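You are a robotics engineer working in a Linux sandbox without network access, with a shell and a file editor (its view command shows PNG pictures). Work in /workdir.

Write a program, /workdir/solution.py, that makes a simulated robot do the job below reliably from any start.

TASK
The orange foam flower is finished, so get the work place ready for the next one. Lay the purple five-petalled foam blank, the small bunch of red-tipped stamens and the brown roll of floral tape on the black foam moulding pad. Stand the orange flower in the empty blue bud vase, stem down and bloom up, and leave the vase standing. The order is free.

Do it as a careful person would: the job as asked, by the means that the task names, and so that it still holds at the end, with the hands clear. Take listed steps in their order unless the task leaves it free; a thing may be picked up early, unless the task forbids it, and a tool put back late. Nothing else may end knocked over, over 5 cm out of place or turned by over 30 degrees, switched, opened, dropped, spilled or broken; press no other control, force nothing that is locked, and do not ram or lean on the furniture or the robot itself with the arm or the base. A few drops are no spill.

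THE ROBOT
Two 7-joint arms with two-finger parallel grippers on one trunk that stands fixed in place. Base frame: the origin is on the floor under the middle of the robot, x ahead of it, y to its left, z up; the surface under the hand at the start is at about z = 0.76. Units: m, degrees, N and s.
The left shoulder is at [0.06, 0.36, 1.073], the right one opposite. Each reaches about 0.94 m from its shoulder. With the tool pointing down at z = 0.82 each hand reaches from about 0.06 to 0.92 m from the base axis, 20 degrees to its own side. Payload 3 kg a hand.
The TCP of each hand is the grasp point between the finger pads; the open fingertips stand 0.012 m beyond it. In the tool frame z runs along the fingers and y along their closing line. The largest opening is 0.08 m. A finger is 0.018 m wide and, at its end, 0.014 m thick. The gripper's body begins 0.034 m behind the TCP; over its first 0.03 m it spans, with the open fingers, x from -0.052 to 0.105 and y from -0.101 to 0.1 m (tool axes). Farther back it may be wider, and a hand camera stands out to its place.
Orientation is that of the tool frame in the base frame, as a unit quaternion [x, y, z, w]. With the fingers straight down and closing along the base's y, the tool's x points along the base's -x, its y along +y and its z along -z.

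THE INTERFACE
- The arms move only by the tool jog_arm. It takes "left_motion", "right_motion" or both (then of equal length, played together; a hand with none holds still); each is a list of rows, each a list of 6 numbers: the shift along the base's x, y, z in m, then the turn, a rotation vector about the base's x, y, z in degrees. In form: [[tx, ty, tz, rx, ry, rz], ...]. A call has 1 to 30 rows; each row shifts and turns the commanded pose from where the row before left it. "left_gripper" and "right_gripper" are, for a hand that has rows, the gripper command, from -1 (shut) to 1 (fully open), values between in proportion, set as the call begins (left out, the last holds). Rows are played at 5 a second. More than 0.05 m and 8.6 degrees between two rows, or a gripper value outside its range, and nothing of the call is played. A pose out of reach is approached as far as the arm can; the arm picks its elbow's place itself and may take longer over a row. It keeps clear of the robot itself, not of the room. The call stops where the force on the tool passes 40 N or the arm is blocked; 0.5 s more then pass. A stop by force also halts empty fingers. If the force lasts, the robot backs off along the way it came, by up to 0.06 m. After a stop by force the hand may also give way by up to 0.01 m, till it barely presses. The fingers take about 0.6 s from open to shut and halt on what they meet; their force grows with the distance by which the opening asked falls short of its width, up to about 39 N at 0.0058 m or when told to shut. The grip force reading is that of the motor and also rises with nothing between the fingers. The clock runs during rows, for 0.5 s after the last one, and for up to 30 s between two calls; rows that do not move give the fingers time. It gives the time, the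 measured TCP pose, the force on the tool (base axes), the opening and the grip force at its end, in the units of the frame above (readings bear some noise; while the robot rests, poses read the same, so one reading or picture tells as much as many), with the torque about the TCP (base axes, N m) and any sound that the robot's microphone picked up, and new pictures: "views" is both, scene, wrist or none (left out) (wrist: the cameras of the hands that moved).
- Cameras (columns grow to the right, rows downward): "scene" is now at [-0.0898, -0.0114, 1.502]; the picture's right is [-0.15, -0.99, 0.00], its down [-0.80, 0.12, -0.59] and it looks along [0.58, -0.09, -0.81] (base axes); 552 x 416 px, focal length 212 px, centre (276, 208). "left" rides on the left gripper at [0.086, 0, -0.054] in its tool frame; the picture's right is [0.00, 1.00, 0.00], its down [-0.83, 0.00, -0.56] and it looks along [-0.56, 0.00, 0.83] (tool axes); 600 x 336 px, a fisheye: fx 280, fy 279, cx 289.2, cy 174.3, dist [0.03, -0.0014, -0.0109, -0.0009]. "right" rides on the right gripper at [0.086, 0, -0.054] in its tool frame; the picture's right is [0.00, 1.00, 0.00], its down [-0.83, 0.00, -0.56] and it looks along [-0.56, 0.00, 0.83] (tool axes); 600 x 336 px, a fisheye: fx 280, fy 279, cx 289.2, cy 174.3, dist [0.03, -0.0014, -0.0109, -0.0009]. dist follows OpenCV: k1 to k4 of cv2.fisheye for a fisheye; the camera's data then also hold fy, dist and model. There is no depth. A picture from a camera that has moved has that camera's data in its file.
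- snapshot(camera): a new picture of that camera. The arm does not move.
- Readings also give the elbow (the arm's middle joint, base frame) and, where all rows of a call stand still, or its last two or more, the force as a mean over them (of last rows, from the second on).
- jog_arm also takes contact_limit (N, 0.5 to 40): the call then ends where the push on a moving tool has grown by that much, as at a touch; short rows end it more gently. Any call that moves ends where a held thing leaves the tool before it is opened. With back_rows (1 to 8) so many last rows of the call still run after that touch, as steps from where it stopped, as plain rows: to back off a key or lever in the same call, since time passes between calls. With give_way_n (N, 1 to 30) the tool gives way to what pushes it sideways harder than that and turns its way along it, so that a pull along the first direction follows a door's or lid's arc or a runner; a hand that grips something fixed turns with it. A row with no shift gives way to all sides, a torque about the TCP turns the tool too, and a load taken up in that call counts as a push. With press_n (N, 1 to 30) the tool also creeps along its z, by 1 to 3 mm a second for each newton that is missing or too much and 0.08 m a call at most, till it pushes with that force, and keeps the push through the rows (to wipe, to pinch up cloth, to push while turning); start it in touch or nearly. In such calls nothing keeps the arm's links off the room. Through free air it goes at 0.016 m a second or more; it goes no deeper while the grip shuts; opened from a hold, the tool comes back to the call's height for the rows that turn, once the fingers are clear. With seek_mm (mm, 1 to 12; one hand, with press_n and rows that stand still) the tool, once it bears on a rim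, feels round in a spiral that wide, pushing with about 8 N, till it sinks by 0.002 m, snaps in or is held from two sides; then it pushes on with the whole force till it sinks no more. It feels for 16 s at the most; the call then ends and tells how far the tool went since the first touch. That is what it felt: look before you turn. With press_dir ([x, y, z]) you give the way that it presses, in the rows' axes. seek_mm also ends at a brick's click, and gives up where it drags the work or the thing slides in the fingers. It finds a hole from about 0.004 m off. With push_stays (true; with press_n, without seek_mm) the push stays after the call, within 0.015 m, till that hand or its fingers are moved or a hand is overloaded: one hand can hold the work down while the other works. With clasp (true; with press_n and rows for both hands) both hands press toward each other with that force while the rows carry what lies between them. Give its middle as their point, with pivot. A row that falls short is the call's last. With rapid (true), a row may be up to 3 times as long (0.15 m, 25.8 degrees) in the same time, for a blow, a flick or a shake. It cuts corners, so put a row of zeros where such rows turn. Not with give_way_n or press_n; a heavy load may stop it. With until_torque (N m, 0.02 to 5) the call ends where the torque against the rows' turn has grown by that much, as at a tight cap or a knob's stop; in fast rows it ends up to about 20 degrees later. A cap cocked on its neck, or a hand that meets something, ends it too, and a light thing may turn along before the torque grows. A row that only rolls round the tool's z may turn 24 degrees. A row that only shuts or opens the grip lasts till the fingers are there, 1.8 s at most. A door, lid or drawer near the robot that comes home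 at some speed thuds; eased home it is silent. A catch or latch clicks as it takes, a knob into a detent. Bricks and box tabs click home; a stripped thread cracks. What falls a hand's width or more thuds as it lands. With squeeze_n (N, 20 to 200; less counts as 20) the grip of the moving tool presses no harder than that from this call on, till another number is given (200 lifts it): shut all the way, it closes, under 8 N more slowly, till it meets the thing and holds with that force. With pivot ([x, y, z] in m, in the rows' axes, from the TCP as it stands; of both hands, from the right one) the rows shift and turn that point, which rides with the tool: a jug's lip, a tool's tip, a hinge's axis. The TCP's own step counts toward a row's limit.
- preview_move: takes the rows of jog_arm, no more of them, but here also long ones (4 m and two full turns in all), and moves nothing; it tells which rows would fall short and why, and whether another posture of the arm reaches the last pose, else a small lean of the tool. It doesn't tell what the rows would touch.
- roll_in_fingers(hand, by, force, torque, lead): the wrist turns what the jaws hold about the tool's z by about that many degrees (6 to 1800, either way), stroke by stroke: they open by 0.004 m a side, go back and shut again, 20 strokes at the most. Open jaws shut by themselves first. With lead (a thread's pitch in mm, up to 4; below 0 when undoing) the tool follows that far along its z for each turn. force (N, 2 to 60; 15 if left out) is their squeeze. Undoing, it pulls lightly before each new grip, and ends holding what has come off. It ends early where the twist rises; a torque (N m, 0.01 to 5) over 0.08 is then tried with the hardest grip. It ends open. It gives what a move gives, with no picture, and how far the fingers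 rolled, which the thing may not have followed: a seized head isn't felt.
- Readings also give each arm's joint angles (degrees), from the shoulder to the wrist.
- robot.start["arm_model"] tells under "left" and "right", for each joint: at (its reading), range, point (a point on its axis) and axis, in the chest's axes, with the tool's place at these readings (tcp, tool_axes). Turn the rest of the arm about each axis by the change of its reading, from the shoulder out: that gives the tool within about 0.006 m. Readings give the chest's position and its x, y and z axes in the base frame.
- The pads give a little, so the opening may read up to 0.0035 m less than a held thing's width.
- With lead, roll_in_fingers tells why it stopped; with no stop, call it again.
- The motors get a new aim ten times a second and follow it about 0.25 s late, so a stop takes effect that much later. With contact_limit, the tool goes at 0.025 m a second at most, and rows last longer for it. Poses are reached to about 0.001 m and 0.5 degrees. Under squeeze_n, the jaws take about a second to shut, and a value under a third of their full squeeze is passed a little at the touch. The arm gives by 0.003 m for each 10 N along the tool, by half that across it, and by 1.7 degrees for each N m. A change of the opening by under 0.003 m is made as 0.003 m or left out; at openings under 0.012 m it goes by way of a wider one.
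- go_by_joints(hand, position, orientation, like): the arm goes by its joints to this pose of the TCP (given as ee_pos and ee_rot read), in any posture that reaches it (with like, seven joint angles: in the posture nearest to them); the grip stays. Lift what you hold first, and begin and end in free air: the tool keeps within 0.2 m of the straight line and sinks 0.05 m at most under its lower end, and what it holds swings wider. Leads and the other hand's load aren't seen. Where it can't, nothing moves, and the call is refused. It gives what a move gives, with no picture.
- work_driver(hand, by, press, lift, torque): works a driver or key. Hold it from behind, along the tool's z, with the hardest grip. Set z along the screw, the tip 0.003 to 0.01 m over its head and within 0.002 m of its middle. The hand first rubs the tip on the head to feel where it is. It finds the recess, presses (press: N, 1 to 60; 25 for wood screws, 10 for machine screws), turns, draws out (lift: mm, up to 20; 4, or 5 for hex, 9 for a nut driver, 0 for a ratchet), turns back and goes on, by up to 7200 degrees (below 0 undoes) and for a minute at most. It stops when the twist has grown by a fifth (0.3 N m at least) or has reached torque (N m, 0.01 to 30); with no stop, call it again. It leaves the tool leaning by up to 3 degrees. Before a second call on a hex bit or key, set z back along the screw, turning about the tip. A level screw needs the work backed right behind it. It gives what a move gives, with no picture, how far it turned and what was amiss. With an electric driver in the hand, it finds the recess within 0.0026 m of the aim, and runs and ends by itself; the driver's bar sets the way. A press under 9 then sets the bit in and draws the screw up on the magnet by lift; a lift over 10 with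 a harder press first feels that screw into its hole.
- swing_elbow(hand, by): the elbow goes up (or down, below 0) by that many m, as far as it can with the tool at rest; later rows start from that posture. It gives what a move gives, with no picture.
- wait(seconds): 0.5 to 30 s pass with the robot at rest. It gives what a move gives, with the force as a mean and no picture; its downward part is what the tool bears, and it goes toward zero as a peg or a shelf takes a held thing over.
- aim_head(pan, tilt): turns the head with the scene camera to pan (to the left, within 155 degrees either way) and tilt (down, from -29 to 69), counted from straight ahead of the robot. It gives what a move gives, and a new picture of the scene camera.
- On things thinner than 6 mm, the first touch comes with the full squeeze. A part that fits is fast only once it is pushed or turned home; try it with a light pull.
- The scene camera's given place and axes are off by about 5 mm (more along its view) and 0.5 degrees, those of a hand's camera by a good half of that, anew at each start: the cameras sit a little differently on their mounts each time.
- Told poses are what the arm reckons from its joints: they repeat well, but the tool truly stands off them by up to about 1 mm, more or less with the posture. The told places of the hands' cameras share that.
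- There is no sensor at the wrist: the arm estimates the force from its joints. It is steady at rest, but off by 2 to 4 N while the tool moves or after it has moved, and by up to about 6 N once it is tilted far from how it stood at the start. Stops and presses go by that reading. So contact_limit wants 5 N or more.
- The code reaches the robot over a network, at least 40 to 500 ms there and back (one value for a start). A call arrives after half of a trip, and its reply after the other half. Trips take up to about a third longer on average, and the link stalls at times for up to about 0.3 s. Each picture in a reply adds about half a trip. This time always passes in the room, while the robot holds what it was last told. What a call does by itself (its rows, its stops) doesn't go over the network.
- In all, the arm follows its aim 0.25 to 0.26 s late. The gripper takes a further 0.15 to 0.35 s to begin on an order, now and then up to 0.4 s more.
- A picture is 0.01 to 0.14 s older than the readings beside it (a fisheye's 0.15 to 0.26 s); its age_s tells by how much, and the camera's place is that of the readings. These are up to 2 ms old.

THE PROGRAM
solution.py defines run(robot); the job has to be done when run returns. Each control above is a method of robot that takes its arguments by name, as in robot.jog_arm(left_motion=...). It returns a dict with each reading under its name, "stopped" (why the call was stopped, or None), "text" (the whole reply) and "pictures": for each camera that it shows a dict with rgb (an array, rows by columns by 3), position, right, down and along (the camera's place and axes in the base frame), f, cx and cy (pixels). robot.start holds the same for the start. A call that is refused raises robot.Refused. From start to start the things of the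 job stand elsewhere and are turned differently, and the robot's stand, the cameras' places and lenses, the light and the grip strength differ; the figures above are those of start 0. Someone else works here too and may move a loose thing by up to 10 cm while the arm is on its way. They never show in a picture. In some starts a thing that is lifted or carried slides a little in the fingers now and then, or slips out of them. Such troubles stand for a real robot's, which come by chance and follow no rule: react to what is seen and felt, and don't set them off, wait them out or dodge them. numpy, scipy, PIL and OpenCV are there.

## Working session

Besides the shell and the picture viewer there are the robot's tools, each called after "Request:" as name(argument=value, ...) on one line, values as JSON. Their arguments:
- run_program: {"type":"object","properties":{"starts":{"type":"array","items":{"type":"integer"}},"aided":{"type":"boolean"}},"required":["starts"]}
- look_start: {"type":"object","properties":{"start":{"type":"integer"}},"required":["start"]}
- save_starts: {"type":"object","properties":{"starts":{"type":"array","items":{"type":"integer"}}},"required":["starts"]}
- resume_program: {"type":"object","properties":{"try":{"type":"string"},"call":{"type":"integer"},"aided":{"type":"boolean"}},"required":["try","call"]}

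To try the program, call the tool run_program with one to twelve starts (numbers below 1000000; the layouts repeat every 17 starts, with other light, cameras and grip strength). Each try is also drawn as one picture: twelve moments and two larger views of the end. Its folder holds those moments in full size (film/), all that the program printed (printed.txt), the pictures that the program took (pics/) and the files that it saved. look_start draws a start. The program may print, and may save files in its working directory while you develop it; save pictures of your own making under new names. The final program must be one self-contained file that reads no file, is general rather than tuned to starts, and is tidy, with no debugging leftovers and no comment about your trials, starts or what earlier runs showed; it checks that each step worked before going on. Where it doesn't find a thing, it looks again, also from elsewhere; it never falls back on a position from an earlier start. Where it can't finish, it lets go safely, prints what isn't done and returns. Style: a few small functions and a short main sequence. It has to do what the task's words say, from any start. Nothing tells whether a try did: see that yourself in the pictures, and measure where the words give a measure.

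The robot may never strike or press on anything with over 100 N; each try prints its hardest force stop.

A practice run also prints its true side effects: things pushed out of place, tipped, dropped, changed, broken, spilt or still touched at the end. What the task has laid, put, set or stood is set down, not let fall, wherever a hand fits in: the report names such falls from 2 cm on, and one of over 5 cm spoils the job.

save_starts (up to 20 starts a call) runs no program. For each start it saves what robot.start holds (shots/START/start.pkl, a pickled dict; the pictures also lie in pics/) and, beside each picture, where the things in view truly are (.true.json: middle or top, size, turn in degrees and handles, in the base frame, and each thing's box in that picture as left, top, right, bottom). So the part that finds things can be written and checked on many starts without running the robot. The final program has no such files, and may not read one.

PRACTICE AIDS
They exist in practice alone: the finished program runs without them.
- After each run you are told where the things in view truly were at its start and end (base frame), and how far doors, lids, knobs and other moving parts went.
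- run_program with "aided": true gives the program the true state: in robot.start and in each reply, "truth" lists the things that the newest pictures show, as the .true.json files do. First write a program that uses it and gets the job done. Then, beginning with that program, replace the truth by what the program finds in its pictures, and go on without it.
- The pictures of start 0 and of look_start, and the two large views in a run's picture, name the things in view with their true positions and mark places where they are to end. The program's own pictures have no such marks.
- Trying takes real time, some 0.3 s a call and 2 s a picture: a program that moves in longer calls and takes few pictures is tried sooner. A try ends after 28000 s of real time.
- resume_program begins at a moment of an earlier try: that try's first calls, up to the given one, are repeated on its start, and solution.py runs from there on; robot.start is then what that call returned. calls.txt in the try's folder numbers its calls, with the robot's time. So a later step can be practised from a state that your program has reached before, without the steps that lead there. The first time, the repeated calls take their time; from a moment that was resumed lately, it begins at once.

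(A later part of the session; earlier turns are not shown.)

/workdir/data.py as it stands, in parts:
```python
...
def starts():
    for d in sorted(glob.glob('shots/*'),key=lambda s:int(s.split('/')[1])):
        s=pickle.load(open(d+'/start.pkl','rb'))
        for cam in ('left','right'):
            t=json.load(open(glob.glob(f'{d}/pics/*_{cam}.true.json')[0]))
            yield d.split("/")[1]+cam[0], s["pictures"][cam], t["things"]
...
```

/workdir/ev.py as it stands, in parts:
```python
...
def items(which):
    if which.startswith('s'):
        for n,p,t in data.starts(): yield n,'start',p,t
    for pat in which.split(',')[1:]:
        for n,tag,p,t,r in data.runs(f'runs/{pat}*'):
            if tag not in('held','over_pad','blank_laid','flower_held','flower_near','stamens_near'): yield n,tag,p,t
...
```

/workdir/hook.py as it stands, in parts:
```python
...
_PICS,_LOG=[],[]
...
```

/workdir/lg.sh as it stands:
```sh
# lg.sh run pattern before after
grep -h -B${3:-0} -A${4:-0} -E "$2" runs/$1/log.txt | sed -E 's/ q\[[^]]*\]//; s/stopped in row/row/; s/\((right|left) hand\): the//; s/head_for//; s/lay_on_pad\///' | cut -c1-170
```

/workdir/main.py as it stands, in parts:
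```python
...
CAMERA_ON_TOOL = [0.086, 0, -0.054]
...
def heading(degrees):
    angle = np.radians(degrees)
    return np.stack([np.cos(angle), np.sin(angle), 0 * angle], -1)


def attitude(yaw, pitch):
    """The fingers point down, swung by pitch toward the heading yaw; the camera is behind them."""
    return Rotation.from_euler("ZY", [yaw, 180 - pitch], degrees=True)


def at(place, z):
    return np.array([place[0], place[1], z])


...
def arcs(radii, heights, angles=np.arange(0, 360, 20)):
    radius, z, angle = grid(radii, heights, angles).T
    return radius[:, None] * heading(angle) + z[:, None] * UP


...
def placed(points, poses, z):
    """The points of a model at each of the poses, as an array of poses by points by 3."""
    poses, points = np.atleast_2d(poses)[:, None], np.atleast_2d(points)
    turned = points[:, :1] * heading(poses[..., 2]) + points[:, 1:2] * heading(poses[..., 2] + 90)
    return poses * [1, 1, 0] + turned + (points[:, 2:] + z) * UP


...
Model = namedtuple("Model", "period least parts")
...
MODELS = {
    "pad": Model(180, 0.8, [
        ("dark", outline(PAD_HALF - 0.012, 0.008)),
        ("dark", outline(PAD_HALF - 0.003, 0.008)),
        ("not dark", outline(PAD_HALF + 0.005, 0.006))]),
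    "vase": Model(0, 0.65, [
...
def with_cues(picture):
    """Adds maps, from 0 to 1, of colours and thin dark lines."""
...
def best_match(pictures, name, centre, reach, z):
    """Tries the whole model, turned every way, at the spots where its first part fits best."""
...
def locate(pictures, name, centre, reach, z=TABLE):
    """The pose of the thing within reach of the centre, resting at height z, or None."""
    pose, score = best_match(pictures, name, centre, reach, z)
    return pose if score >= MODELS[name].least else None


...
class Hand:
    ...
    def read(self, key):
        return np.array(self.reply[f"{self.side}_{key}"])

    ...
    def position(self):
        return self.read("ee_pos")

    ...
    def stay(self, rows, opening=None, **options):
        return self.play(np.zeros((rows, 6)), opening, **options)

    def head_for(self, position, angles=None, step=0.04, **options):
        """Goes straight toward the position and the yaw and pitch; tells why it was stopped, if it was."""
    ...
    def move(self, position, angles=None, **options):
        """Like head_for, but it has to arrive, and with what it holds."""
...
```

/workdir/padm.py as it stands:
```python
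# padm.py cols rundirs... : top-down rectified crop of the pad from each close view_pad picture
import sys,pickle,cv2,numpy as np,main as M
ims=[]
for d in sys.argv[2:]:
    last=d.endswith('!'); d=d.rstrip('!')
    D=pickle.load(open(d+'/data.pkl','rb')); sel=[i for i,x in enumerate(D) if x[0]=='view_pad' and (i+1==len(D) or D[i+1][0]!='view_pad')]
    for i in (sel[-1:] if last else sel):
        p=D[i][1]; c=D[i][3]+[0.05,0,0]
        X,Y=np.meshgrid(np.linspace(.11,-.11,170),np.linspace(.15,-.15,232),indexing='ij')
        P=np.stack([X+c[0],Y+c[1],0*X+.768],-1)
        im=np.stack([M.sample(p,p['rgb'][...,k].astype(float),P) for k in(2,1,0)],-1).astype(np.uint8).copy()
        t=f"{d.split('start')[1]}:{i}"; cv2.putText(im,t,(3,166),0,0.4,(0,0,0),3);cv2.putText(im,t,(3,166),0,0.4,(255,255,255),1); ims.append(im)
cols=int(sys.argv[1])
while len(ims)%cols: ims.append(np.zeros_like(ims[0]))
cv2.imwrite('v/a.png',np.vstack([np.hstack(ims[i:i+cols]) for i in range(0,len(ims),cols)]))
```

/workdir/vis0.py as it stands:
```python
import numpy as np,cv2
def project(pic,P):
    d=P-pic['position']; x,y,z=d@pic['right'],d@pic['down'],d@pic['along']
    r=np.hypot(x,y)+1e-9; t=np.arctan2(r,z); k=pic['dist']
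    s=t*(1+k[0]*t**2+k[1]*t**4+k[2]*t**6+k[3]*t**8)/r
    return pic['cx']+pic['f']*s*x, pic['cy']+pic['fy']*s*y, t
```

View /workdir/v/a.png

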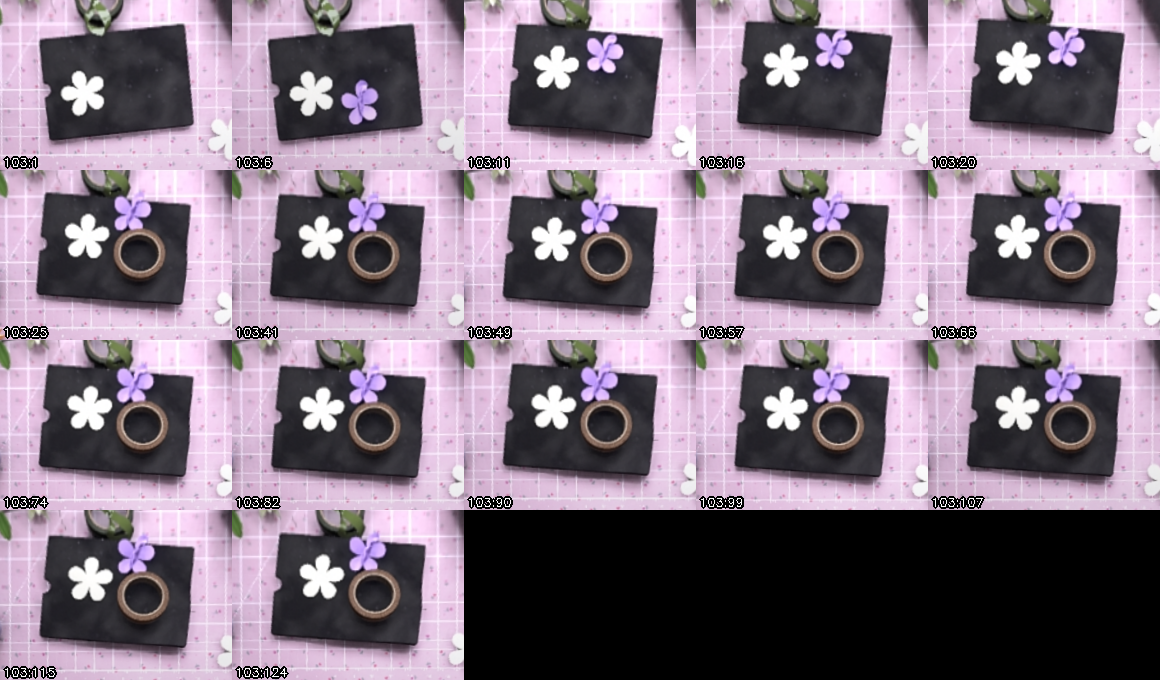

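```bash
cd /workdir && sh lg.sh 019_start103 "^PIC 9 " 9 9; echo; sh lg.sh 019_start102 "^PIC 9 " 3 9; echo;  sh lg.sh 019_start103 "^PIC 18 " 0 12; python3 padm.py 6 runs/019_start102; ls runs/019_start103/film
```

```text
PIC 8 hover_over
   stamens [0.5842, -0.0124, -44.425] 0.95
64 r move/ [0.5975, -0.0254, 0.8107] a[-44.   0.] F[0.3, -1.0, 0.9] o0.0427 0.2  
66 r touch/ [0.5981, -0.0255, 0.7755] a[-44.   0.] F[0.5, 0.0, 2.3] o0.0427 0.1  
68 r touch/ [0.5985, -0.0254, 0.7726] a[-44.   0.] F[0.1, -0.6, 2.2] o0.0427 0.0 STOP row 6  force on the tool changed by as much as was asked; the commanded pose now l 
70 r grip/stay [0.5985, -0.0253, 0.7726] a[-44.   0.] F[0.1, 0.1, 2.5] o0.0266 24.5  
71 r move/ [0.5972, -0.0263, 0.8096] a[-44.   0.] F[2.1, 0.4, -1.2] o0.0266 24.9  
74 r move/ [0.5983, -0.1251, 0.8107] a[6. 0.] F[1.1, -0.2, 0.9] o0.0266 24.7  
75 r move/ [0.7661, -0.1259, 0.8103] a[ 6. -0.] F[0.2, 0.0, 0.5] o0.0266 24.5  
PIC 9 lay_on_pad
   pad [0.7525, -0.067, 5.6875] 0.75
78 r run/ [0.7652, -0.1246, 0.7842] a[6. 0.] F[0.7, 0.2, 0.8] o0.0266 24.9  
80 r let_go/stay [0.7657, -0.1249, 0.7847] a[6. 0.] F[1.1, -0.1, 2.1] o0.0357 0.1  
81 r move/ [0.7654, -0.1253, 0.8283] a[ 6. -0.] F[1.4, 0.5, 1.3] o0.0357 0.1  
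83 r run/park/ [0.7654, -0.1249, 1.0506] a[ 6. -0.] F[0.9, -0.8, 0.7] o0.0357 0.1  
86 r run/park/ [0.4209, -0.3994, 1.0506] a[-0. -0.] F[0.5, 0.5, 1.9] o0.0794 0.0  
89 l run/park/ [0.4201, 0.45, 1.05] a[-0. -0.] F[-1.0, -0.3, 0.1] o0.0801 0.0  
90 l run/park/ [0.4201, 0.45, 1.05] a[-0. -0.] F[-1.1, -0.3, 0.1] o0.0801 0.1  
94 r run/view_pad/ [0.5791, -0.0801, 1.0501] a[ 0. -0.] F[1.2, 0.2, -0.3] o0.0794 0.0  

   stamens [0.4695, -0.4082, -17.3357] 0.82
75 r find/move/ [0.4872, -0.4148, 1.0196] a[-17.  -0.] F[-0.9, 2.0, -0.6] o0.0794 0.1  
78 r hover_over/move/ [0.4877, -0.4141, 0.8706] a[-17.   0.] F[-2.2, 0.4, -0.6] o0.0423 0.0  
PIC 9 hover_over
   stamens [0.4685, -0.4061, -16.6] 0.95
80 r move/ [0.4863, -0.4111, 0.8106] a[-17.  -0.] F[0.0, 1.5, 2.0] o0.0423 0.1  
82 r touch/ [0.4865, -0.4111, 0.7751] a[-17.  -0.] F[-2.0, 1.6, 1.1] o0.0423 0.1  
84 r touch/ [0.4872, -0.4111, 0.7724] a[-17.  -0.] F[-3.7, 2.2, 0.2] o0.0423 0.1 STOP row 6  force on the tool changed by as much as was asked; the commanded pose now l 
86 r grip/stay [0.4872, -0.4111, 0.7725] a[-17.  -0.] F[-3.6, 2.1, -0.1] o0.0269 16.6  
87 r move/ [0.4865, -0.412, 0.8102] a[-17.  -0.] F[-1.5, 2.4, -3.4] o0.0269 16.7  
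90 r move/ [0.5505, -0.0836, 0.8096] a[5. 0.] F[-2.2, -0.2, -1.4] o0.0269 16.4  
92 r move/ [0.7607, -0.0825, 0.8114] a[ 5. -0.] F[-2.6, 0.7, 0.0] o0.0269 16.6  
PIC 10 lay_on_pad

PIC 18 hover_over
   tape roll [0.4168, -0.0991, 0.0] 0.87
131 r move/ [0.416, -0.1285, 0.8101] a[0. 0.] F[1.2, -1.2, 0.4] o0.0301 0.1  
133 r touch/ [0.4166, -0.1287, 0.7753] a[0. 0.] F[0.8, -0.8, 1.9] o0.0301 0.0  
135 r touch/ [0.4163, -0.1281, 0.7725] a[0. 0.] F[1.0, -1.2, 1.2] o0.0301 0.1 STOP row 6  force on the tool changed by as much as was asked; the commanded pose now l 
137 r grip/stay [0.4163, -0.1281, 0.7725] a[0. 0.] F[0.7, -1.2, 1.1] o0.0 31.7  
138 r move/ [0.4167, -0.1288, 0.81] a[0. 0.] F[0.7, -1.3, -0.5] o0.0 31.4  
140 r put_back/let_go/stay [0.4166, -0.1287, 0.81] a[0. 0.] F[0.2, -1.0, -0.3] o0.0178 0.2  
142 r run/park/ [0.4165, -0.1283, 1.0501] a[0. 0.] F[0.6, -0.2, 0.3] o0.0178 0.1  
144 r run/park/ [0.42, -0.4, 1.0498] a[-0.  0.] F[0.7, -0.6, -0.2] o0.0801 0.0  
146 l run/park/ [0.42, 0.4498, 1.05] a[-0. -0.] F[-1.5, 0.4, -0.9] o0.0801 0.1  
147 l run/park/ [0.42, 0.4498, 1.05] a[-0. -0.] F[-1.4, 0.4, -0.9] o0.0801 0.1  
150 r run/view_pad/ [0.5795, -0.0802, 1.05] a[ 0. -0.] F[0.2, -1.7, 1.8] o0.0801 0.1  
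00_0s.png
01_24s.png
02_64s.png
03_86s.png
04_115s.png
05_162s.png
06_204s.png
07_285s.png
08_354s.png
09_437s.png
10_602s.png
11_659s.png
```

View /workdir/v/a.png

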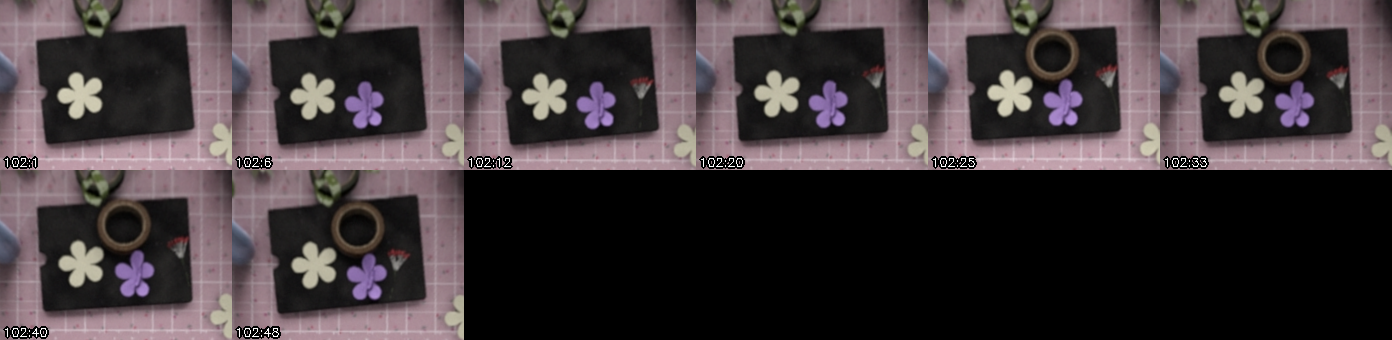

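```bash
cd /workdir && grep -A6 -E "^PIC (12|20|25|40|48) " runs/019_start102/log.txt | grep -E "stamens" | head; python3 - <<'EOF'
import pickle,cv2,numpy as np
ims=[]
for d,i in (('019_start103',9),('019_start100',None),('019_start101',None),('019_start102',10),('019_start104',None),('019_start105',None)):
    D=pickle.load(open(f'runs/{d}/data.pkl','rb'))
    if i is None: i=[k for k,x in enumerate(D) if x[0]=='lay_on_pad'][1]
    im=D[i][1]['rgb'][::-1,::-1,::-1][70:230,210:410]
    im=cv2.resize(im,None,fx=2,fy=2,interpolation=cv2.INTER_CUBIC).copy(); cv2.putText(im,f'{d}:{i}',(3,15),0,0.5,(0,255,255),1); ims.append(im)
cv2.imwrite('v/a.png',np.vstack([np.hstack(ims[:3]),np.hstack(ims[3:])]))
EOF
```

```text
   stamens [0.7403, -0.0945, 0.2071] 0.98
   stamens [0.7539, -0.0931, 10.0409] 0.97
   stamens [0.7531, -0.0957, 15.8554] 0.97
   stamens [0.7538, -0.0927, 9.3646] 0.97
   stamens [0.7386, -0.0723, 1.8312] 0.98
```

View /workdir/v/a.png

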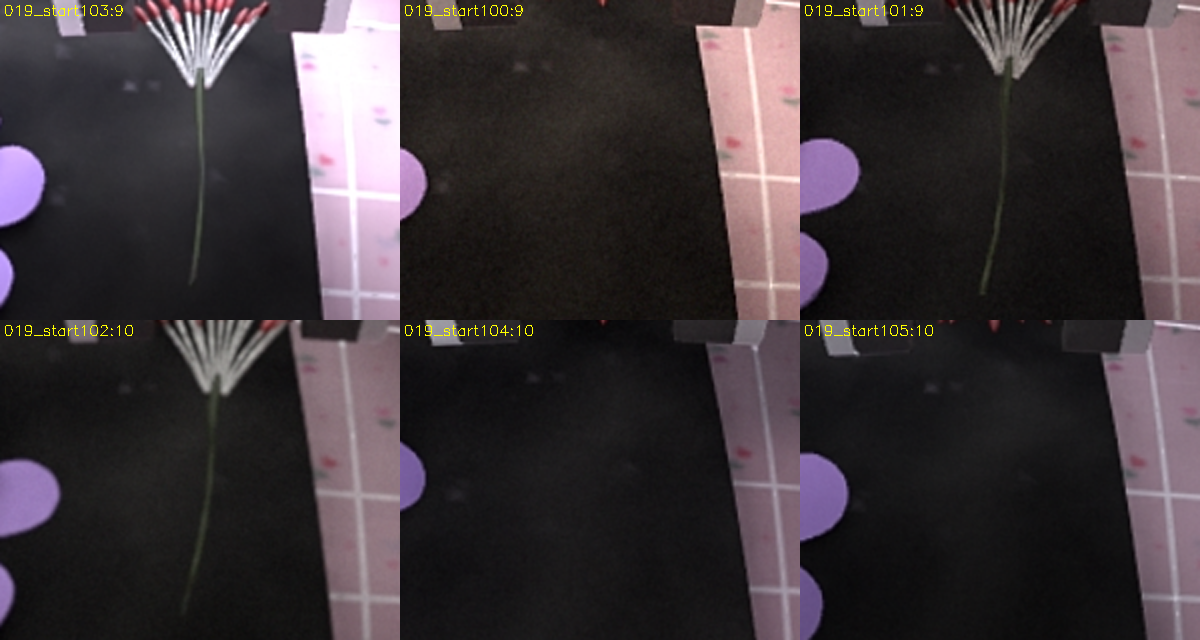

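View /workdir/runs/019_start103/film/03_86s.png

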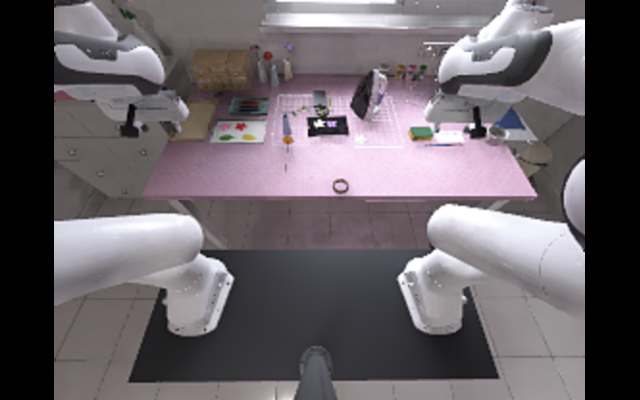

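```bash
cd /workdir && grep -n "snapshot" runs/019_start103/calls.txt | sed -n 9,11p | cut -c1-150; sed -n 1,3p runs/019_start103/calls.txt | cut -c1-150; grep -A1 "^PIC 12 " runs/019_start102/log.txt; cat exp.py | head -40
```

```text
45:45 63.0 s snapshot
53:53 75.3 s snapshot
64:64 94.3 s snapshot
1 1.0 s jog_arm
2 3.0 s jog_arm
3 4.1 s go_by_joints
PIC 12 view_pad
   pad [0.7555, -0.0128, 5.2188] 0.96
def run(robot):
    try: go(robot)
    finally:
        open('log.txt','w').write('\n'.join(LOG)+'\n')
def go(robot):
    R=Hand(robot,'right'); s0=robot.start
    pad=np.array(thing(s0,'moulding pad')['centre'])
    R.move(R.read('ee_pos')*[1,1,0]+[0,0,1.06]); 
    R.now=robot.go_by_joints(hand='right',position=[0.45,-0.3,1.0],orientation=[0,1,0,0],like=[8,-25,0,145,0,60,8])
    s=thing(R.shot('survey'),'stamen bunch',pad-[.3,.2,0])
    if s is None or s['centre'][0]>pad[0]:
        R.move([0.45,-0.1,1.0],0); s=thing(R.shot('survey'),'stamen bunch',pad-[.3,.2,0])
    home=pad+[-0.23,-0.27,0]
    for i in range(7):
        c=np.array(s['centre']); a=s['yaw']+90; p=c+0.027*heading(a)
        yaw=(a+85)%180-85
        R.move([p[0],p[1],0.81],yaw,0,opening=0.043); R.move([p[0],p[1],0.777]); R.move([p[0],p[1],0.769],contact_limit=5,step=0.0012); z=R.read('ee_pos')[2]
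        R.still(5,0.022); o=R.read('opening'); t0=R.now['time_s']; st=None; os=[]
        for q in ([p[0],p[1],0.81],home+[0,0.08,0],home+[-0.05,-0.08,0],home):
            st=R.move([q[0],q[1],0.81],None if q[0]==p[0] else 0,step=0.02 if q[0]==p[0] else 0.04); os.append(float(R.read('opening')))
            if R.read('opening')<0.024: break
        LOG.append(f"{i} z{z} o{o} {os} dt{R.now['time_s']-t0:.1f}")
        here=R.read('ee_pos')
        if R.read('opening')>=0.024:
            s=thing(R.shot('held'),'stamen bunch',here); LOG[-1]+=f" rel{(np.array(s['centre'])-here).round(4)} tilt{s['tilt']}"
            R.move([home[0],home[1],0.785]); R.move([home[0],home[1],z+0.002],step=0.01)
        R.still(3,0.038); R.move([here[0],here[1],0.9]); s=thing(R.shot('after'),'stamen bunch',here)
```

```bash
cd /workdir && grep -A1 "^PIC 1 " runs/019_start102/log.txt; cat > exp.py <<'EOF'

def tr(r,name):
    for x in r.get('truth') or []:
        if x['name']==name: return {k:(np.round(v,4).tolist() if not isinstance(v,str) else v) for k,v in x.items() if k in('centre','yaw','tilt','size')}
def run(robot):
    left,right=Hand(robot,'left'),Hand(robot,'right')
    P=right.position; target=P.copy()
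    def shot(tag):
        r=robot.snapshot(camera='left'); _PICS.append((tag,r['pictures']['left'],r.get('truth'),right.position,None))
        r2=robot.snapshot(camera='right'); _PICS.append((tag+'R',r2['pictures']['right'],r2.get('truth'),right.position,None))
        print(tag,right.position,tr(r2,'stamen bunch'),(tr(r2,'moulding pad') or {}).get('centre'))
    try:
        cam=np.array([P[0]-0.17,P[1]+0.16,0.90]); yaw=-43
        left.head_for(np.array([0.45,0.2,1.05]),(yaw,30))
        left.head_for(cam-attitude(yaw,30).apply(CAMERA_ON_TOOL)+[0,0,0.03],(yaw,30))
        shot('hover')
        for z in (0.795,0.789,0.784):
            right.head_for(at(target,z),step=0.004,contact_limit=7); shot(f'z{z}')
        right.stay(4,0.036); shot('open')
        right.move(at(target,0.83),step=0.02); shot('up')
    finally:
        _pk.dump(_PICS,open('data.pkl','wb')); open('log.txt','w').write('\n'.join(_LOG)+'\n')
EOF
cat main.py hook.py exp.py > solution.py
```

```text
PIC 1 view_pad
   pad [0.755, -0.0113, 4.7167] 0.99
```

Request:
resume_program(try="019_start103", call=53, aided=true)

```text
start 103: the program ran to its end; ended at 89 s after 19 calls; force stops 0; side effects: none; picture: runs/020_start103/film.png
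truly, at the start (base frame, m): floral tape roll middle [0.414, -0.097, 0.766], turned 2.0 degrees; moulding pad middle [0.757, -0.053, 0.766]; foam flower blank middle [0.55, -0.15, 0.76], its own corners [[0.526, -0.169, 0.76], [0.56, -0.178, 0.76], [0.58, -0.145, 0.76], [0.551, -0.121, 0.76]], 100% lying open; stamen bunch middle [0.579, -0.005, 0.763], turned -137.0 degrees; foam flower middle [0.578, 0.123, 0.775], turned -90.0 degrees; blue bud vase top [0.716, 0.134, 0.768], turned -19.0 degrees; foam flower blank middle [0.683, -0.205, 0.763], its own corners [[0.652, -0.206, 0.763], [0.674, -0.233, 0.763], [0.71, -0.219, 0.763], [0.702, -0.183, 0.763]], 100% lying open; foam flower blank middle [0.741, -0.01, 0.769], its own corners [[0.714, 0.002, 0.769], [0.722, -0.032, 0.769], [0.76, -0.034, 0.769], [0.768, 0.002, 0.769]], 100% lying open; foam leaf middle [0.686, 0.31, 0.764], its own corners [[0.675, 0.333, 0.764], [0.671, 0.292, 0.764], [0.692, 0.287, 0.764], [0.705, 0.327, 0.764]], 100% lying open; foam leaf middle [0.685, 0.412, 0.764], its own corners [[0.667, 0.43, 0.764], [0.677, 0.39, 0.764], [0.698, 0.392, 0.764], [0.697, 0.434, 0.764]], 100% lying open; iron middle [0.886, -0.286, 0.858], turned -63.0 degrees; cutting mat middle [0.825, -0.1, 0.761], turned -90.0 degrees; blank tray middle [0.725, 0.36, 0.767], turned -90.0 degrees; bud vase middle [0.716, 0.134, 0.812], turned -19.0 degrees; foam flower blank middle [0.761, 0.36, 0.764], its own corners [[0.731, 0.356, 0.764], [0.756, 0.331, 0.764], [0.789, 0.349, 0.764], [0.777, 0.384, 0.764]], 100% lying open; foam flower blank middle [0.761, 0.434, 0.764], its own corners [[0.733, 0.446, 0.764], [0.741, 0.412, 0.764], [0.78, 0.41, 0.764], [0.787, 0.446, 0.764]], 100% lying open
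truly, at the end (base frame, m): floral tape roll middle [0.414, -0.097, 0.766], turned 2.0 degrees; moulding pad middle [0.757, -0.054, 0.766]; foam flower blank middle [0.731, -0.083, 0.773], its own corners [[0.719, -0.108, 0.773], [0.749, -0.098, 0.774], [0.757, -0.071, 0.774], [0.721, -0.06, 0.776]], 94% lying open; stamen bunch middle [0.74, -0.124, 0.774], turned -92.0 degrees; foam flower middle [0.578, 0.123, 0.775], turned -90.0 degrees; blue bud vase top [0.716, 0.134, 0.768], turned -19.0 degrees; cutting mat middle [0.825, -0.1, 0.761], turned -90.0 degrees; foam flower blank middle [0.741, -0.011, 0.769], its own corners [[0.712, 0.0, 0.769], [0.722, -0.034, 0.769], [0.76, -0.034, 0.769], [0.766, 0.003, 0.769]], 100% lying open; foam flower blank middle [0.683, -0.205, 0.763], its own corners [[0.653, -0.206, 0.763], [0.675, -0.233, 0.763], [0.71, -0.219, 0.763], [0.702, -0.183, 0.763]], 100% lying open; loose tape end middle [0.867, -0.032, 0.773], its own corners [[0.884, -0.088, 0.763], [0.898, -0.046, 0.774], [0.898, -0.045, 0.763], [0.873, -0.091, 0.763]], 95% lying open; iron middle [0.886, -0.286, 0.858], turned -63.0 degrees; floral tape roll middle [0.868, -0.031, 0.768], turned -90.0 degrees; ball tool middle [0.945, -0.07, 0.768], turned -38.0 degrees; bud vase middle [0.716, 0.134, 0.812], turned -19.0 degrees; stamen bunch middle [0.884, 0.037, 0.766], turned -90.0 degrees; mobile phone middle [0.973, -0.018, 0.766], turned -90.0 degrees
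hover [ 0.7664 -0.1255  0.8104] {'centre': [0.738, -0.127, 0.801], 'size': [0.029, 0.064, 0.006], 'yaw': -85.0, 'tilt': 5} [0.757, -0.053, 0.766]
z0.795 [ 0.7656 -0.1249  0.7946] {'centre': [0.738, -0.127, 0.785], 'size': [0.029, 0.064, 0.006], 'yaw': -85.0, 'tilt': 5} [0.757, -0.053, 0.766]
z0.789 [ 0.7668 -0.1256  0.7901] {'centre': [0.738, -0.128, 0.78], 'size': [0.029, 0.064, 0.006], 'yaw': -85.0, 'tilt': 5} [0.757, -0.053, 0.766]
z0.784 [ 0.7662 -0.1253  0.7837] {'centre': [0.738, -0.128, 0.774], 'size': [0.029, 0.064, 0.006], 'yaw': -85.0, 'tilt': 5} [0.757, -0.053, 0.766]
open [ 0.7663 -0.1255  0.7837] {'centre': [0.74, -0.124, 0.774], 'size': [0.029, 0.064, 0.006], 'yaw': -92.0, 'tilt': 8} [0.757, -0.054, 0.766]
up [ 0.7664 -0.1261  0.8301] {'centre': [0.74, -0.124, 0.774], 'size': [0.029, 0.064, 0.006], 'yaw': -92.0, 'tilt': 8} [0.757, -0.054, 0.766]
```

```bash
cd /workdir && cat > side.py <<'EOF'
# side.py run tags... : crops round the right TCP from the left camera
import sys,pickle,cv2,numpy as np
from vis0 import project
D=pickle.load(open(sys.argv[1]+'/data.pkl','rb')); ims=[]
for tag,p,t,pos,_ in D:
    if tag.endswith('R'): continue
    u,v,_=project(p,np.array([[pos[0]-0.02,pos[1],0.785]])); u,v=int(u[0]),int(v[0])
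    im=np.pad(p['rgb'],((200,200),(200,200),(0,0)))[v+200-55:v+200+55,u+200-80:u+200+80][::-1,::-1,::-1]
    im=cv2.resize(im,None,fx=2.5,fy=2.5,interpolation=cv2.INTER_CUBIC).copy(); cv2.putText(im,tag,(3,15),0,0.5,(0,255,255),1); ims.append(im)
while len(ims)%3: ims.append(0*ims[0])
cv2.imwrite('v/a.png',np.vstack([np.hstack(ims[i:i+3]) for i in range(0,len(ims),3)]))
EOF
python3 side.py runs/020_start103
```

```text
(no output)
```

View /workdir/v/a.png

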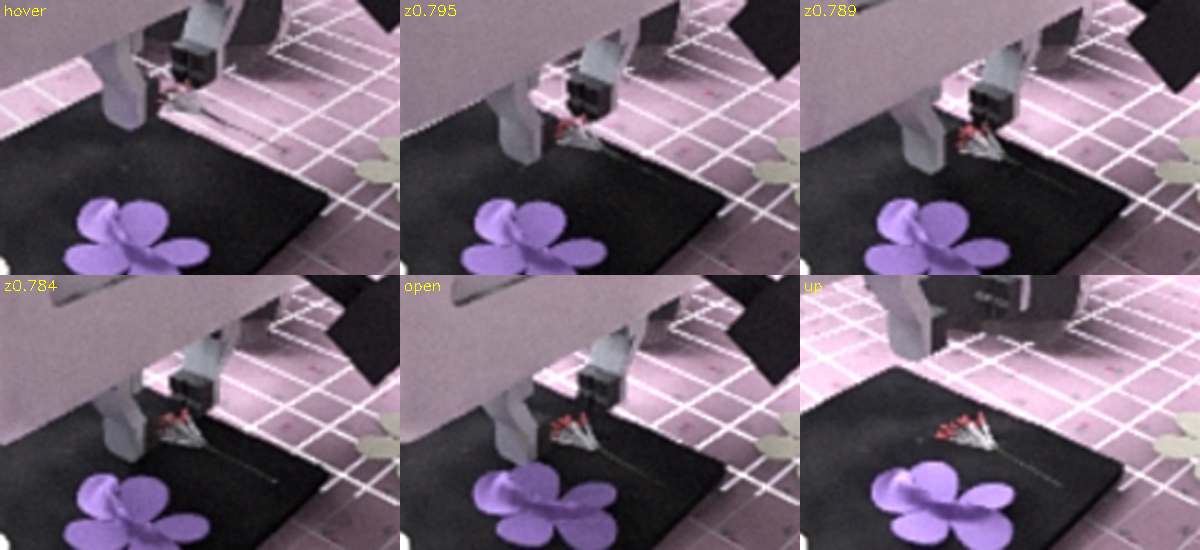

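```bash
cd /workdir && cat > exp.py <<'EOF'

HANGS=[0.001,0.002,0.003,0.005]*6
def state(r,pad):
    S={}
    for x in r.get('truth') or []:
        if 'centre' not in x: continue
        C=np.array(x['centre'])
        if np.linalg.norm((C-pad)[:2])>0.12: continue
        if x['name']=='moulding pad': S['pad']=np.array(x['corners'])
        if x['name']=='foam flower blank': S.setdefault('b',[]).append(np.array(x['corners']))
        if x['name']=='stamen bunch': S['s']=np.r_[C,x['yaw']+90,x['tilt']]
    S['b']=sorted(S.get('b',[]),key=lambda c:c.mean(0)[1])
    return S
def diff(A,B):
    return [int(1000*np.abs(a-b).max()) for a,b in zip([A['pad']]+A['b'],[B['pad']]+B['b'])]
def run(robot):
    R=Hand(robot,'right'); T=R.position.copy(); out=[]
    try:
        r=robot.snapshot(camera='right'); pad=np.array([x for x in r['truth'] if x['name']=='moulding pad'][0]['centre'])
        for h in HANGS:
            A=state(robot.snapshot(camera='right'),pad)
            R.head_for(at(T,0.79),(5,0),step=0.02); R.head_for(at(T,0.78+h),step=0.002,contact_limit=7); z=R.position[2]
            B=state(R.reply,pad)
            R.stay(4,0.036); R.head_for(at(T,0.83),step=0.02)
            C=state(robot.snapshot(camera='right'),pad)
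            if 's' not in C or 's' not in B: out.append(f'h{h} lost {diff(A,C)}'); break
            line=f"h{h} z{z} held z{B['s'][2]} t{B['s'][4]} low{diff(A,B)} rel{diff(B,C)} bunch{((C['s']-B['s'])*[1000,1000,1000,1,1]).round().astype(int).tolist()}"
            s=C['s']; g=s[:3]+0.027*heading(s[3]); yaw=(s[3]+90)%180-90
            R.head_for(at(g,0.795),(yaw,0),opening=0.04); R.head_for(at(g,s[2]+0.0098),step=0.002,contact_limit=7); D=state(R.reply,pad)
            R.stay(5,0.022); E=state(R.reply,pad); R.head_for(at(g,0.81),step=0.01); F=state(R.reply,pad)
            out.append(line+f" | down{diff(C,D)} grip{diff(D,E)} up{diff(E,F)} o{R.read('opening')}")
            if R.read('finger_force')<5: break
            T=F['pad'].mean(0)+[0.009,-0.07,0]; R.head_for(at(T,0.81),(5,0))
    finally:
        open('out.txt','w').write('\n'.join(out)+'\n'); open('log.txt','w').write('\n'.join(_LOG)+'\n')
EOF
cat main.py hook.py exp.py > solution.py
```

```text
(no output)
```

Request:
resume_program(try="019_start103", call=53, aided=true)

```text
start 103: the program ran to its end; ended at 93 s after 11 calls; force stops 0; side effects: none; picture: runs/021_start103/film.png
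truly, at the start (base frame, m): floral tape roll middle [0.414, -0.097, 0.766], turned 2.0 degrees; moulding pad middle [0.757, -0.053, 0.766]; foam flower blank middle [0.55, -0.15, 0.76], its own corners [[0.526, -0.169, 0.76], [0.56, -0.178, 0.76], [0.58, -0.145, 0.76], [0.551, -0.121, 0.76]], 100% lying open; stamen bunch middle [0.579, -0.005, 0.763], turned -137.0 degrees; foam flower middle [0.578, 0.123, 0.775], turned -90.0 degrees; blue bud vase top [0.716, 0.134, 0.768], turned -19.0 degrees; foam flower blank middle [0.683, -0.205, 0.763], its own corners [[0.652, -0.206, 0.763], [0.674, -0.233, 0.763], [0.71, -0.219, 0.763], [0.702, -0.183, 0.763]], 100% lying open; foam flower blank middle [0.741, -0.01, 0.769], its own corners [[0.714, 0.002, 0.769], [0.722, -0.032, 0.769], [0.76, -0.034, 0.769], [0.768, 0.002, 0.769]], 100% lying open; foam leaf middle [0.686, 0.31, 0.764], its own corners [[0.675, 0.333, 0.764], [0.671, 0.292, 0.764], [0.692, 0.287, 0.764], [0.705, 0.327, 0.764]], 100% lying open; foam leaf middle [0.685, 0.412, 0.764], its own corners [[0.667, 0.43, 0.764], [0.677, 0.39, 0.764], [0.698, 0.392, 0.764], [0.697, 0.434, 0.764]], 100% lying open; iron middle [0.886, -0.286, 0.858], turned -63.0 degrees; cutting mat middle [0.825, -0.1, 0.761], turned -90.0 degrees; blank tray middle [0.725, 0.36, 0.767], turned -90.0 degrees; bud vase middle [0.716, 0.134, 0.812], turned -19.0 degrees; foam flower blank middle [0.761, 0.36, 0.764], its own corners [[0.731, 0.356, 0.764], [0.756, 0.331, 0.764], [0.789, 0.349, 0.764], [0.777, 0.384, 0.764]], 100% lying open; foam flower blank middle [0.761, 0.434, 0.764], its own corners [[0.733, 0.446, 0.764], [0.741, 0.412, 0.764], [0.78, 0.41, 0.764], [0.787, 0.446, 0.764]], 100% lying open
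truly, at the end (base frame, m): floral tape roll middle [0.414, -0.097, 0.766], turned 2.0 degrees; moulding pad middle [0.756, -0.052, 0.766]; foam flower blank middle [0.727, -0.073, 0.773], its own corners [[0.705, -0.089, 0.773], [0.735, -0.095, 0.775], [0.755, -0.075, 0.774], [0.728, -0.048, 0.776]], 92% lying open; stamen bunch middle [0.738, -0.124, 0.77], turned -88.0 degrees; foam flower middle [0.578, 0.123, 0.775], turned -90.0 degrees; blue bud vase top [0.716, 0.134, 0.768], turned -19.0 degrees; cutting mat middle [0.825, -0.1, 0.761], turned -90.0 degrees; foam flower blank middle [0.741, -0.011, 0.769], its own corners [[0.713, 0.001, 0.769], [0.722, -0.034, 0.769], [0.76, -0.035, 0.769], [0.768, 0.002, 0.769]], 100% lying open; foam flower blank middle [0.683, -0.205, 0.763], its own corners [[0.652, -0.206, 0.763], [0.674, -0.233, 0.763], [0.71, -0.219, 0.763], [0.702, -0.183, 0.763]], 100% lying open; loose tape end middle [0.867, -0.032, 0.773], its own corners [[0.885, -0.088, 0.763], [0.898, -0.046, 0.774], [0.897, -0.045, 0.763], [0.874, -0.091, 0.763]], 95% lying open; floral tape roll middle [0.868, -0.031, 0.768], turned -90.0 degrees; iron middle [0.886, -0.286, 0.858], turned -63.0 degrees; ball tool middle [0.945, -0.07, 0.768], turned -37.0 degrees; stamen bunch middle [0.884, 0.037, 0.766], turned -90.0 degrees; mobile phone middle [0.973, -0.018, 0.766], turned -90.0 degrees; finished foam flower middle [0.873, 0.106, 0.773], turned -90.0 degrees
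```

```bash
cd /workdir && cat runs/021_start103/out.txt
```

```text
h0.001 z0.781 held z0.772 t5.0 low[0, 0, 0] rel[2, 3, 4] bunch[1, 3, 0, -5, -1] | down[0, 0, 0] grip[3, 2, 28] up[0, 1, 29] o0.0213
```

```bash
cd /workdir && cat > kick.py <<'EOF'
# per run: movement of pad, purple and white blank between consecutive close pad views
import sys,glob,pickle,numpy as np,main as M,re
M.MODELS['w']=M.Model(72,0,[('not dark',M.arcs([0.008],[0])),('not dark',M.arcs([0.02,0.026],[0],np.r_[M.PETALS-3,M.PETALS+3])),('dark',np.vstack([M.arcs([0.026],[0],M.PETALS+36),M.arcs([0.034],[0],M.PETALS)]))])
M.MODELS['p']=M.Model(72,0,[(c.replace('not dark','pink or purple'),x) for c,x in M.MODELS['w'].parts])
for d in sys.argv[1:]:
    D=pickle.load(open(d+'/data.pkl','rb'))
    sel=[i for i,x in enumerate(D) if x[0]=='view_pad' and (i+1==len(D) or D[i+1][0]!='view_pad')]
    prev=None; out=[]
    for i in sel[:7]:
        p=M.with_cues(D[i][1]); pad=M.locate([p],'pad',M.at(D[i][3]+[.05,0,0],0),0.06)
        if pad is None: out.append('nopad'); prev=None; continue
        w,_=M.best_match([p],'w',M.placed([-0.011,0.044,0],pad,0)[0,0],0.015,M.PAD_TOP); b,sb=M.best_match([p],'p',M.placed([-0.03,-0.018,0],pad,0)[0,0],0.02,M.PAD_TOP)
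        on=''.join(n[0].upper() for n in M.SPOTS if M.best_match([p],'blank on the pad' if n=='purple blank' else n,pad,M.PAD_HALF-0.006,M.PAD_TOP)[1]>0.78)
        cur=(pad,w,b,on)
        if prev:
            f=lambda a,c,per:'%d/%d'%(1000*np.hypot(*(a-c)[:2]),abs((a[2]-c[2]+per/2)%per-per/2))
            new=''.join(sorted(set(on)-set(prev[3]))) or '-'
            out.append(f"{new}: pad{f(pad,prev[0],180)} w{f(w,prev[1],72)}"+(f" p{f(b,prev[2],72)}" if 'P' in prev[3] else ''))
        prev=cur
    print(d[5:],' | '.join(out))
EOF
python3 kick.py runs/017_* runs/019_* runs/014_* runs/013_*
```

```text
017_start43 P: pad0/0 w0/6 | -: pad0/0 w0/2 p0/1 | S: pad0/0 w0/7 p0/1 | T: pad0/0 w6/6 p1/1 | -: pad0/0 w0/2 p0/1 | -: pad0/0 w0/3 p0/0
017_start44 P: pad0/0 w0/1 | -: pad0/0 w0/1 p0/1 | -: pad0/0 w0/0 p0/4 | T: pad1/0 w0/1 p1/1 | -: pad0/0 w0/2 p2/8 | -: pad1/0 w0/1 p1/6
017_start48 P: pad0/0 w0/1 | S: pad1/0 w0/10 p1/0 | T: pad0/0 w1/2 p0/0 | -: pad0/0 w0/4 p2/0
017_start52 P: pad1/0 w0/0 | -: pad3/0 w4/10 p33/7 | -: pad0/0 w0/3 p1/0 | S: pad1/1 w1/1 p1/12 | T: pad13/2 w14/0 p10/6 | -: pad0/0 w0/0 p1/4
017_start59 P: pad6/0 w0/2 | T: pad0/0 w1/0 p0/1 | S: pad5/0 w1/0 p1/2 | -: pad1/0 w0/1 p1/1
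017_start62 P: pad0/0 w0/4 | S: pad1/0 w1/0 p1/2 | T: pad1/0 w1/5 p0/0 | -: pad0/0 w0/1 p0/0 | -: pad0/0 w0/0 p0/1
019_start100 P: pad0/0 w0/6 | S: pad0/0 w0/2 p0/0 | T: pad0/0 w0/6 p0/5 | -: pad0/0 w0/7 p0/2
019_start101 P: pad0/0 w0/0 | S: pad1/0 w0/0 p1/3 | T: pad1/0 w0/1 p0/0 | -: pad1/0 w1/0 p0/2
019_start102 P: pad0/0 w0/3 | S: pad1/0 w0/2 p1/2 | -: pad3/2 w3/5 p3/4 | T: pad2/0 w1/0 p2/7 | -: pad0/0 w0/4 p0/2 | -: pad0/0 w1/3 p0/1
019_start103 P: pad1/0 w1/1 | -: pad12/12 w33/7 p28/6 | -: pad8/0 w3/2 p19/5 | -: pad1/0 w1/0 p2/3 | T: pad16/1 w32/1 p28/32 | -: pad1/0 w12/0 p1/0
019_start104 P: pad0/0 w0/2 | S: pad1/0 w1/0 p1/0 | T: pad1/0 w0/0 p0/0 | -: pad1/0 w0/0 p0/1
019_start105 P: pad0/0 w0/0 | S: pad1/0 w1/0 p2/0 | T: pad0/0 w3/4 p1/0 | -: pad0/0 w3/6 p1/1
014_start19 
014_start20 
014_start32 
013_start24 
013_start32 
```

```bash
cd /workdir && python3 - <<'EOF'
import pickle,numpy as np,glob
D=pickle.load(open('runs/020_start103/data.pkl','rb'))
for tag,p,t,pos,_ in D:
    if tag in('hoverR','z0.784R','openR','upR'):
        for x in t:
            if x['name']=='moulding pad': print(tag,{k:v for k,v in x.items() if k not in('name','box')})
print([x for x in D[-1][2] if x['name']=='stamen bunch'][0])
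for d in sorted(glob.glob('runs/017*')):
    D=pickle.load(open(d+'/data.pkl','rb')); seen=[]
    for tag,p,t,pos,_ in D:
        for x in t:
            if x['name']=='stamen bunch' and x['centre'][0]<0.85 and abs(x['size'][1]-0.064)<.002:
                k=(x['centre'][2],x.get('tilt'))
                if not seen or seen[-1]!=k: seen.append(k)
    print(d,seen)
EOF
```

```text
hoverR {'centre': [0.757, -0.053, 0.766], 'corners': [[0.833, -0.144, 0.766], [0.813, 0.049, 0.766], [0.681, 0.036, 0.765], [0.701, -0.156, 0.763]], 'top_z': 0.768}
z0.784R {'centre': [0.757, -0.053, 0.766], 'corners': [[0.833, -0.144, 0.766], [0.813, 0.049, 0.766], [0.681, 0.036, 0.765], [0.701, -0.156, 0.763]], 'top_z': 0.768}
openR {'centre': [0.757, -0.054, 0.766], 'corners': [[0.835, -0.143, 0.766], [0.811, 0.049, 0.766], [0.679, 0.033, 0.765], [0.704, -0.158, 0.768]], 'top_z': 0.771}
upR {'centre': [0.757, -0.054, 0.766], 'corners': [[0.835, -0.143, 0.766], [0.811, 0.049, 0.766], [0.679, 0.033, 0.765], [0.704, -0.158, 0.768]], 'top_z': 0.771}
{'name': 'stamen bunch', 'centre': [0.74, -0.124, 0.774], 'size': [0.029, 0.064, 0.006], 'yaw': -92.0, 'tilt': 8, 'foot_top_z': [0.767, 0.78]}
runs/017_start43 [(0.763, 2), (0.76, 176), (0.799, 171), (0.769, 176)]
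runs/017_start44 [(0.763, 2), (0.801, 2), (0.773, 5)]
runs/017_start48 [(0.763, 2), (0.801, 4), (0.772, 2), (0.771, 2)]
runs/017_start52 [(0.763, 2), (0.801, 4), (0.773, 6), (0.766, 178), (0.766, 177), (0.765, 162), (0.764, 164)]
runs/017_start59 [(0.763, 2), (0.801, 2), (0.771, 2)]
runs/017_start62 [(0.763, 2), (0.801, 6), (0.771, 3)]
```

```bash
cd /workdir && python3 - <<'EOF'
import pickle,numpy as np,glob,data,collections
C=collections.Counter()
for n,p,t in data.starts():
    for x in t:
        if x['name']=='moulding pad' and 'corners' in x: C[(tuple(int(round(1000*c[2]))-760 for c in x['corners']),x['top_z'])]+=1
print(C)
for d in sorted(glob.glob('runs/01[2347]*')):
    D=pickle.load(open(d+'/data.pkl','rb')); seen=[]
    for i,(tag,p,t,pos,_) in enumerate(D):
        for x in t:
            if x['name']=='moulding pad':
                k=''.join('%x'%min(15,max(0,int(round(1000*c[2]))-760)) for c in x['corners'])
                if not seen or seen[-1][1]!=k: seen.append((i,k))
    print(d[5:],' '.join(f'{i}:{k}' for i,k in seen))
EOF
```

```text
Counter({((6, 6, 5, 3), 0.768): 114})
012_start19 0:6653 39:f653
012_start24 0:6653
012_start32 0:6653
013_start24 0:6653
013_start32 0:6653
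014_start19 0:6653
014_start20 0:6653
014_start32 0:6653
017_start43 0:6653
017_start44 0:6653
017_start48 0:6653
017_start52 0:6653 90:8896 97:7896
017_start59 0:6653
017_start62 0:6653
```

```bash
cd /workdir && python3 - <<'EOF'
s=open('exp.py').read()
head=s[:s.index('def run(robot):')]
head=head.replace("    return [int(1000*np.abs(a-b).max()) for a,b in zip([A['pad']]+A['b'],[B['pad']]+B['b'])]",
"    return [int(round(1000*np.abs(A['pad']-B['pad']).max()))]+[int(round(1000*np.abs(a-b).max())) for a,b in zip(A['b'],B['b'])]")
open('exp0.py','w').write(head)
EOF
cat > exp.py <<'EOF'
def run(robot):
    R=Hand(robot,'right'); T=R.position.copy(); out=[]
    r=robot.snapshot(camera='right'); pad=np.array([x for x in r['truth'] if x['name']=='moulding pad'][0]['centre']); S=[state(r,pad)]
    def note(tag):
        S.append(state(R.reply,pad)); out.append(f"{tag} {R.position} F{R.read('force')} o{R.read('opening')} {diff(S[-2],S[-1])} s{S[-1].get('s')}")
    try:
        A=T+[0.03,0.0,0]
        R.head_for(at(A,0.80))
        for z in (0.784,0.782,0.781,0.780): R.head_for(at(A,z),step=0.002); note('far')
        R.head_for(at(A,0.80)); R.head_for(at(T,0.80)); R.head_for(at(T,0.784),step=0.004); note('orig')
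        for dy in (0.003,0.006,0.009,0.012): R.head_for(at(T,0.784)+[0,dy,0],step=0.002); note(f'dy{dy}')
        R.head_for(at(T,0.80)); R.head_for(at(A,0.80)); R.head_for(at(A,0.784),step=0.004); note('far')
        R.stay(4,0.036); note('open'); R.head_for(at(A,0.83)); note('up')
    finally:
        open('out.txt','w').write('\n'.join(out)+'\n'); open('log.txt','w').write('\n'.join(_LOG)+'\n')
EOF
cat main.py hook.py exp0.py exp.py > solution.py
```

```text
(no output)
```

Request:
resume_program(try="019_start103", call=53, aided=true)

```text
start 103: the program ran to its end; ended at 96 s after 18 calls; force stops 0; side effects: none; picture: runs/022_start103/film.png
truly, at the start (base frame, m): floral tape roll middle [0.414, -0.097, 0.766], turned 2.0 degrees; moulding pad middle [0.757, -0.053, 0.766]; foam flower blank middle [0.55, -0.15, 0.76], its own corners [[0.526, -0.169, 0.76], [0.56, -0.178, 0.76], [0.58, -0.145, 0.76], [0.551, -0.121, 0.76]], 100% lying open; stamen bunch middle [0.579, -0.005, 0.763], turned -137.0 degrees; foam flower middle [0.578, 0.123, 0.775], turned -90.0 degrees; blue bud vase top [0.716, 0.134, 0.768], turned -19.0 degrees; foam flower blank middle [0.683, -0.205, 0.763], its own corners [[0.652, -0.206, 0.763], [0.674, -0.233, 0.763], [0.71, -0.219, 0.763], [0.702, -0.183, 0.763]], 100% lying open; foam flower blank middle [0.741, -0.01, 0.769], its own corners [[0.714, 0.002, 0.769], [0.722, -0.032, 0.769], [0.76, -0.034, 0.769], [0.768, 0.002, 0.769]], 100% lying open; foam leaf middle [0.686, 0.31, 0.764], its own corners [[0.675, 0.333, 0.764], [0.671, 0.292, 0.764], [0.692, 0.287, 0.764], [0.705, 0.327, 0.764]], 100% lying open; foam leaf middle [0.685, 0.412, 0.764], its own corners [[0.667, 0.43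, 0.764], [0.677, 0.39, 0.764], [0.698, 0.392, 0.764], [0.697, 0.434, 0.764]], 100% lying open; iron middle [0.886, -0.286, 0.858], turned -63.0 degrees; cutting mat middle [0.825, -0.1, 0.761], turned -90.0 degrees; blank tray middle [0.725, 0.36, 0.767], turned -90.0 degrees; bud vase middle [0.716, 0.134, 0.812], turned -19.0 degrees; foam flower blank middle [0.761, 0.36, 0.764], its own corners [[0.731, 0.356, 0.764], [0.756, 0.331, 0.764], [0.789, 0.349, 0.764], [0.777, 0.384, 0.764]], 100% lying open; foam flower blank middle [0.761, 0.434, 0.764], its own corners [[0.733, 0.446, 0.764], [0.741, 0.412, 0.764], [0.78, 0.41, 0.764], [0.787, 0.446, 0.764]], 100% lying open
truly, at the end (base frame, m): floral tape roll middle [0.414, -0.097, 0.766], turned 2.0 degrees; moulding pad middle [0.757, -0.053, 0.766]; foam flower blank middle [0.727, -0.075, 0.773], its own corners [[0.705, -0.09, 0.773], [0.735, -0.097, 0.774], [0.756, -0.078, 0.774], [0.729, -0.05, 0.776]], 93% lying open; stamen bunch middle [0.768, -0.127, 0.773], turned -86.0 degrees; foam flower middle [0.578, 0.123, 0.775], turned -90.0 degrees; blue bud vase top [0.716, 0.134, 0.768], turned -19.0 degrees; cutting mat middle [0.825, -0.1, 0.761], turned -90.0 degrees; loose tape end middle [0.867, -0.032, 0.773], its own corners [[0.885, -0.088, 0.763], [0.898, -0.046, 0.774], [0.897, -0.045, 0.763], [0.874, -0.091, 0.763]], 93% lying open; floral tape roll middle [0.868, -0.031, 0.768], turned -90.0 degrees; iron middle [0.888, -0.288, 0.858], turned -62.0 degrees; foam flower blank middle [0.742, -0.01, 0.769], its own corners [[0.713, 0.001, 0.769], [0.723, -0.033, 0.769], [0.762, -0.032, 0.769], [0.767, 0.005, 0.769]], 100% lying open; foam flower blank middle [0.683, -0.205, 0.763], its own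 corners [[0.652, -0.206, 0.763], [0.674, -0.233, 0.763], [0.71, -0.219, 0.763], [0.702, -0.183, 0.763]], 100% lying open; ball tool middle [0.945, -0.07, 0.768], turned -37.0 degrees; stamen bunch middle [0.884, 0.037, 0.766], turned -90.0 degrees; mobile phone middle [0.973, -0.018, 0.766], turned -90.0 degrees; finished foam flower middle [0.873, 0.106, 0.773], turned -90.0 degrees
```

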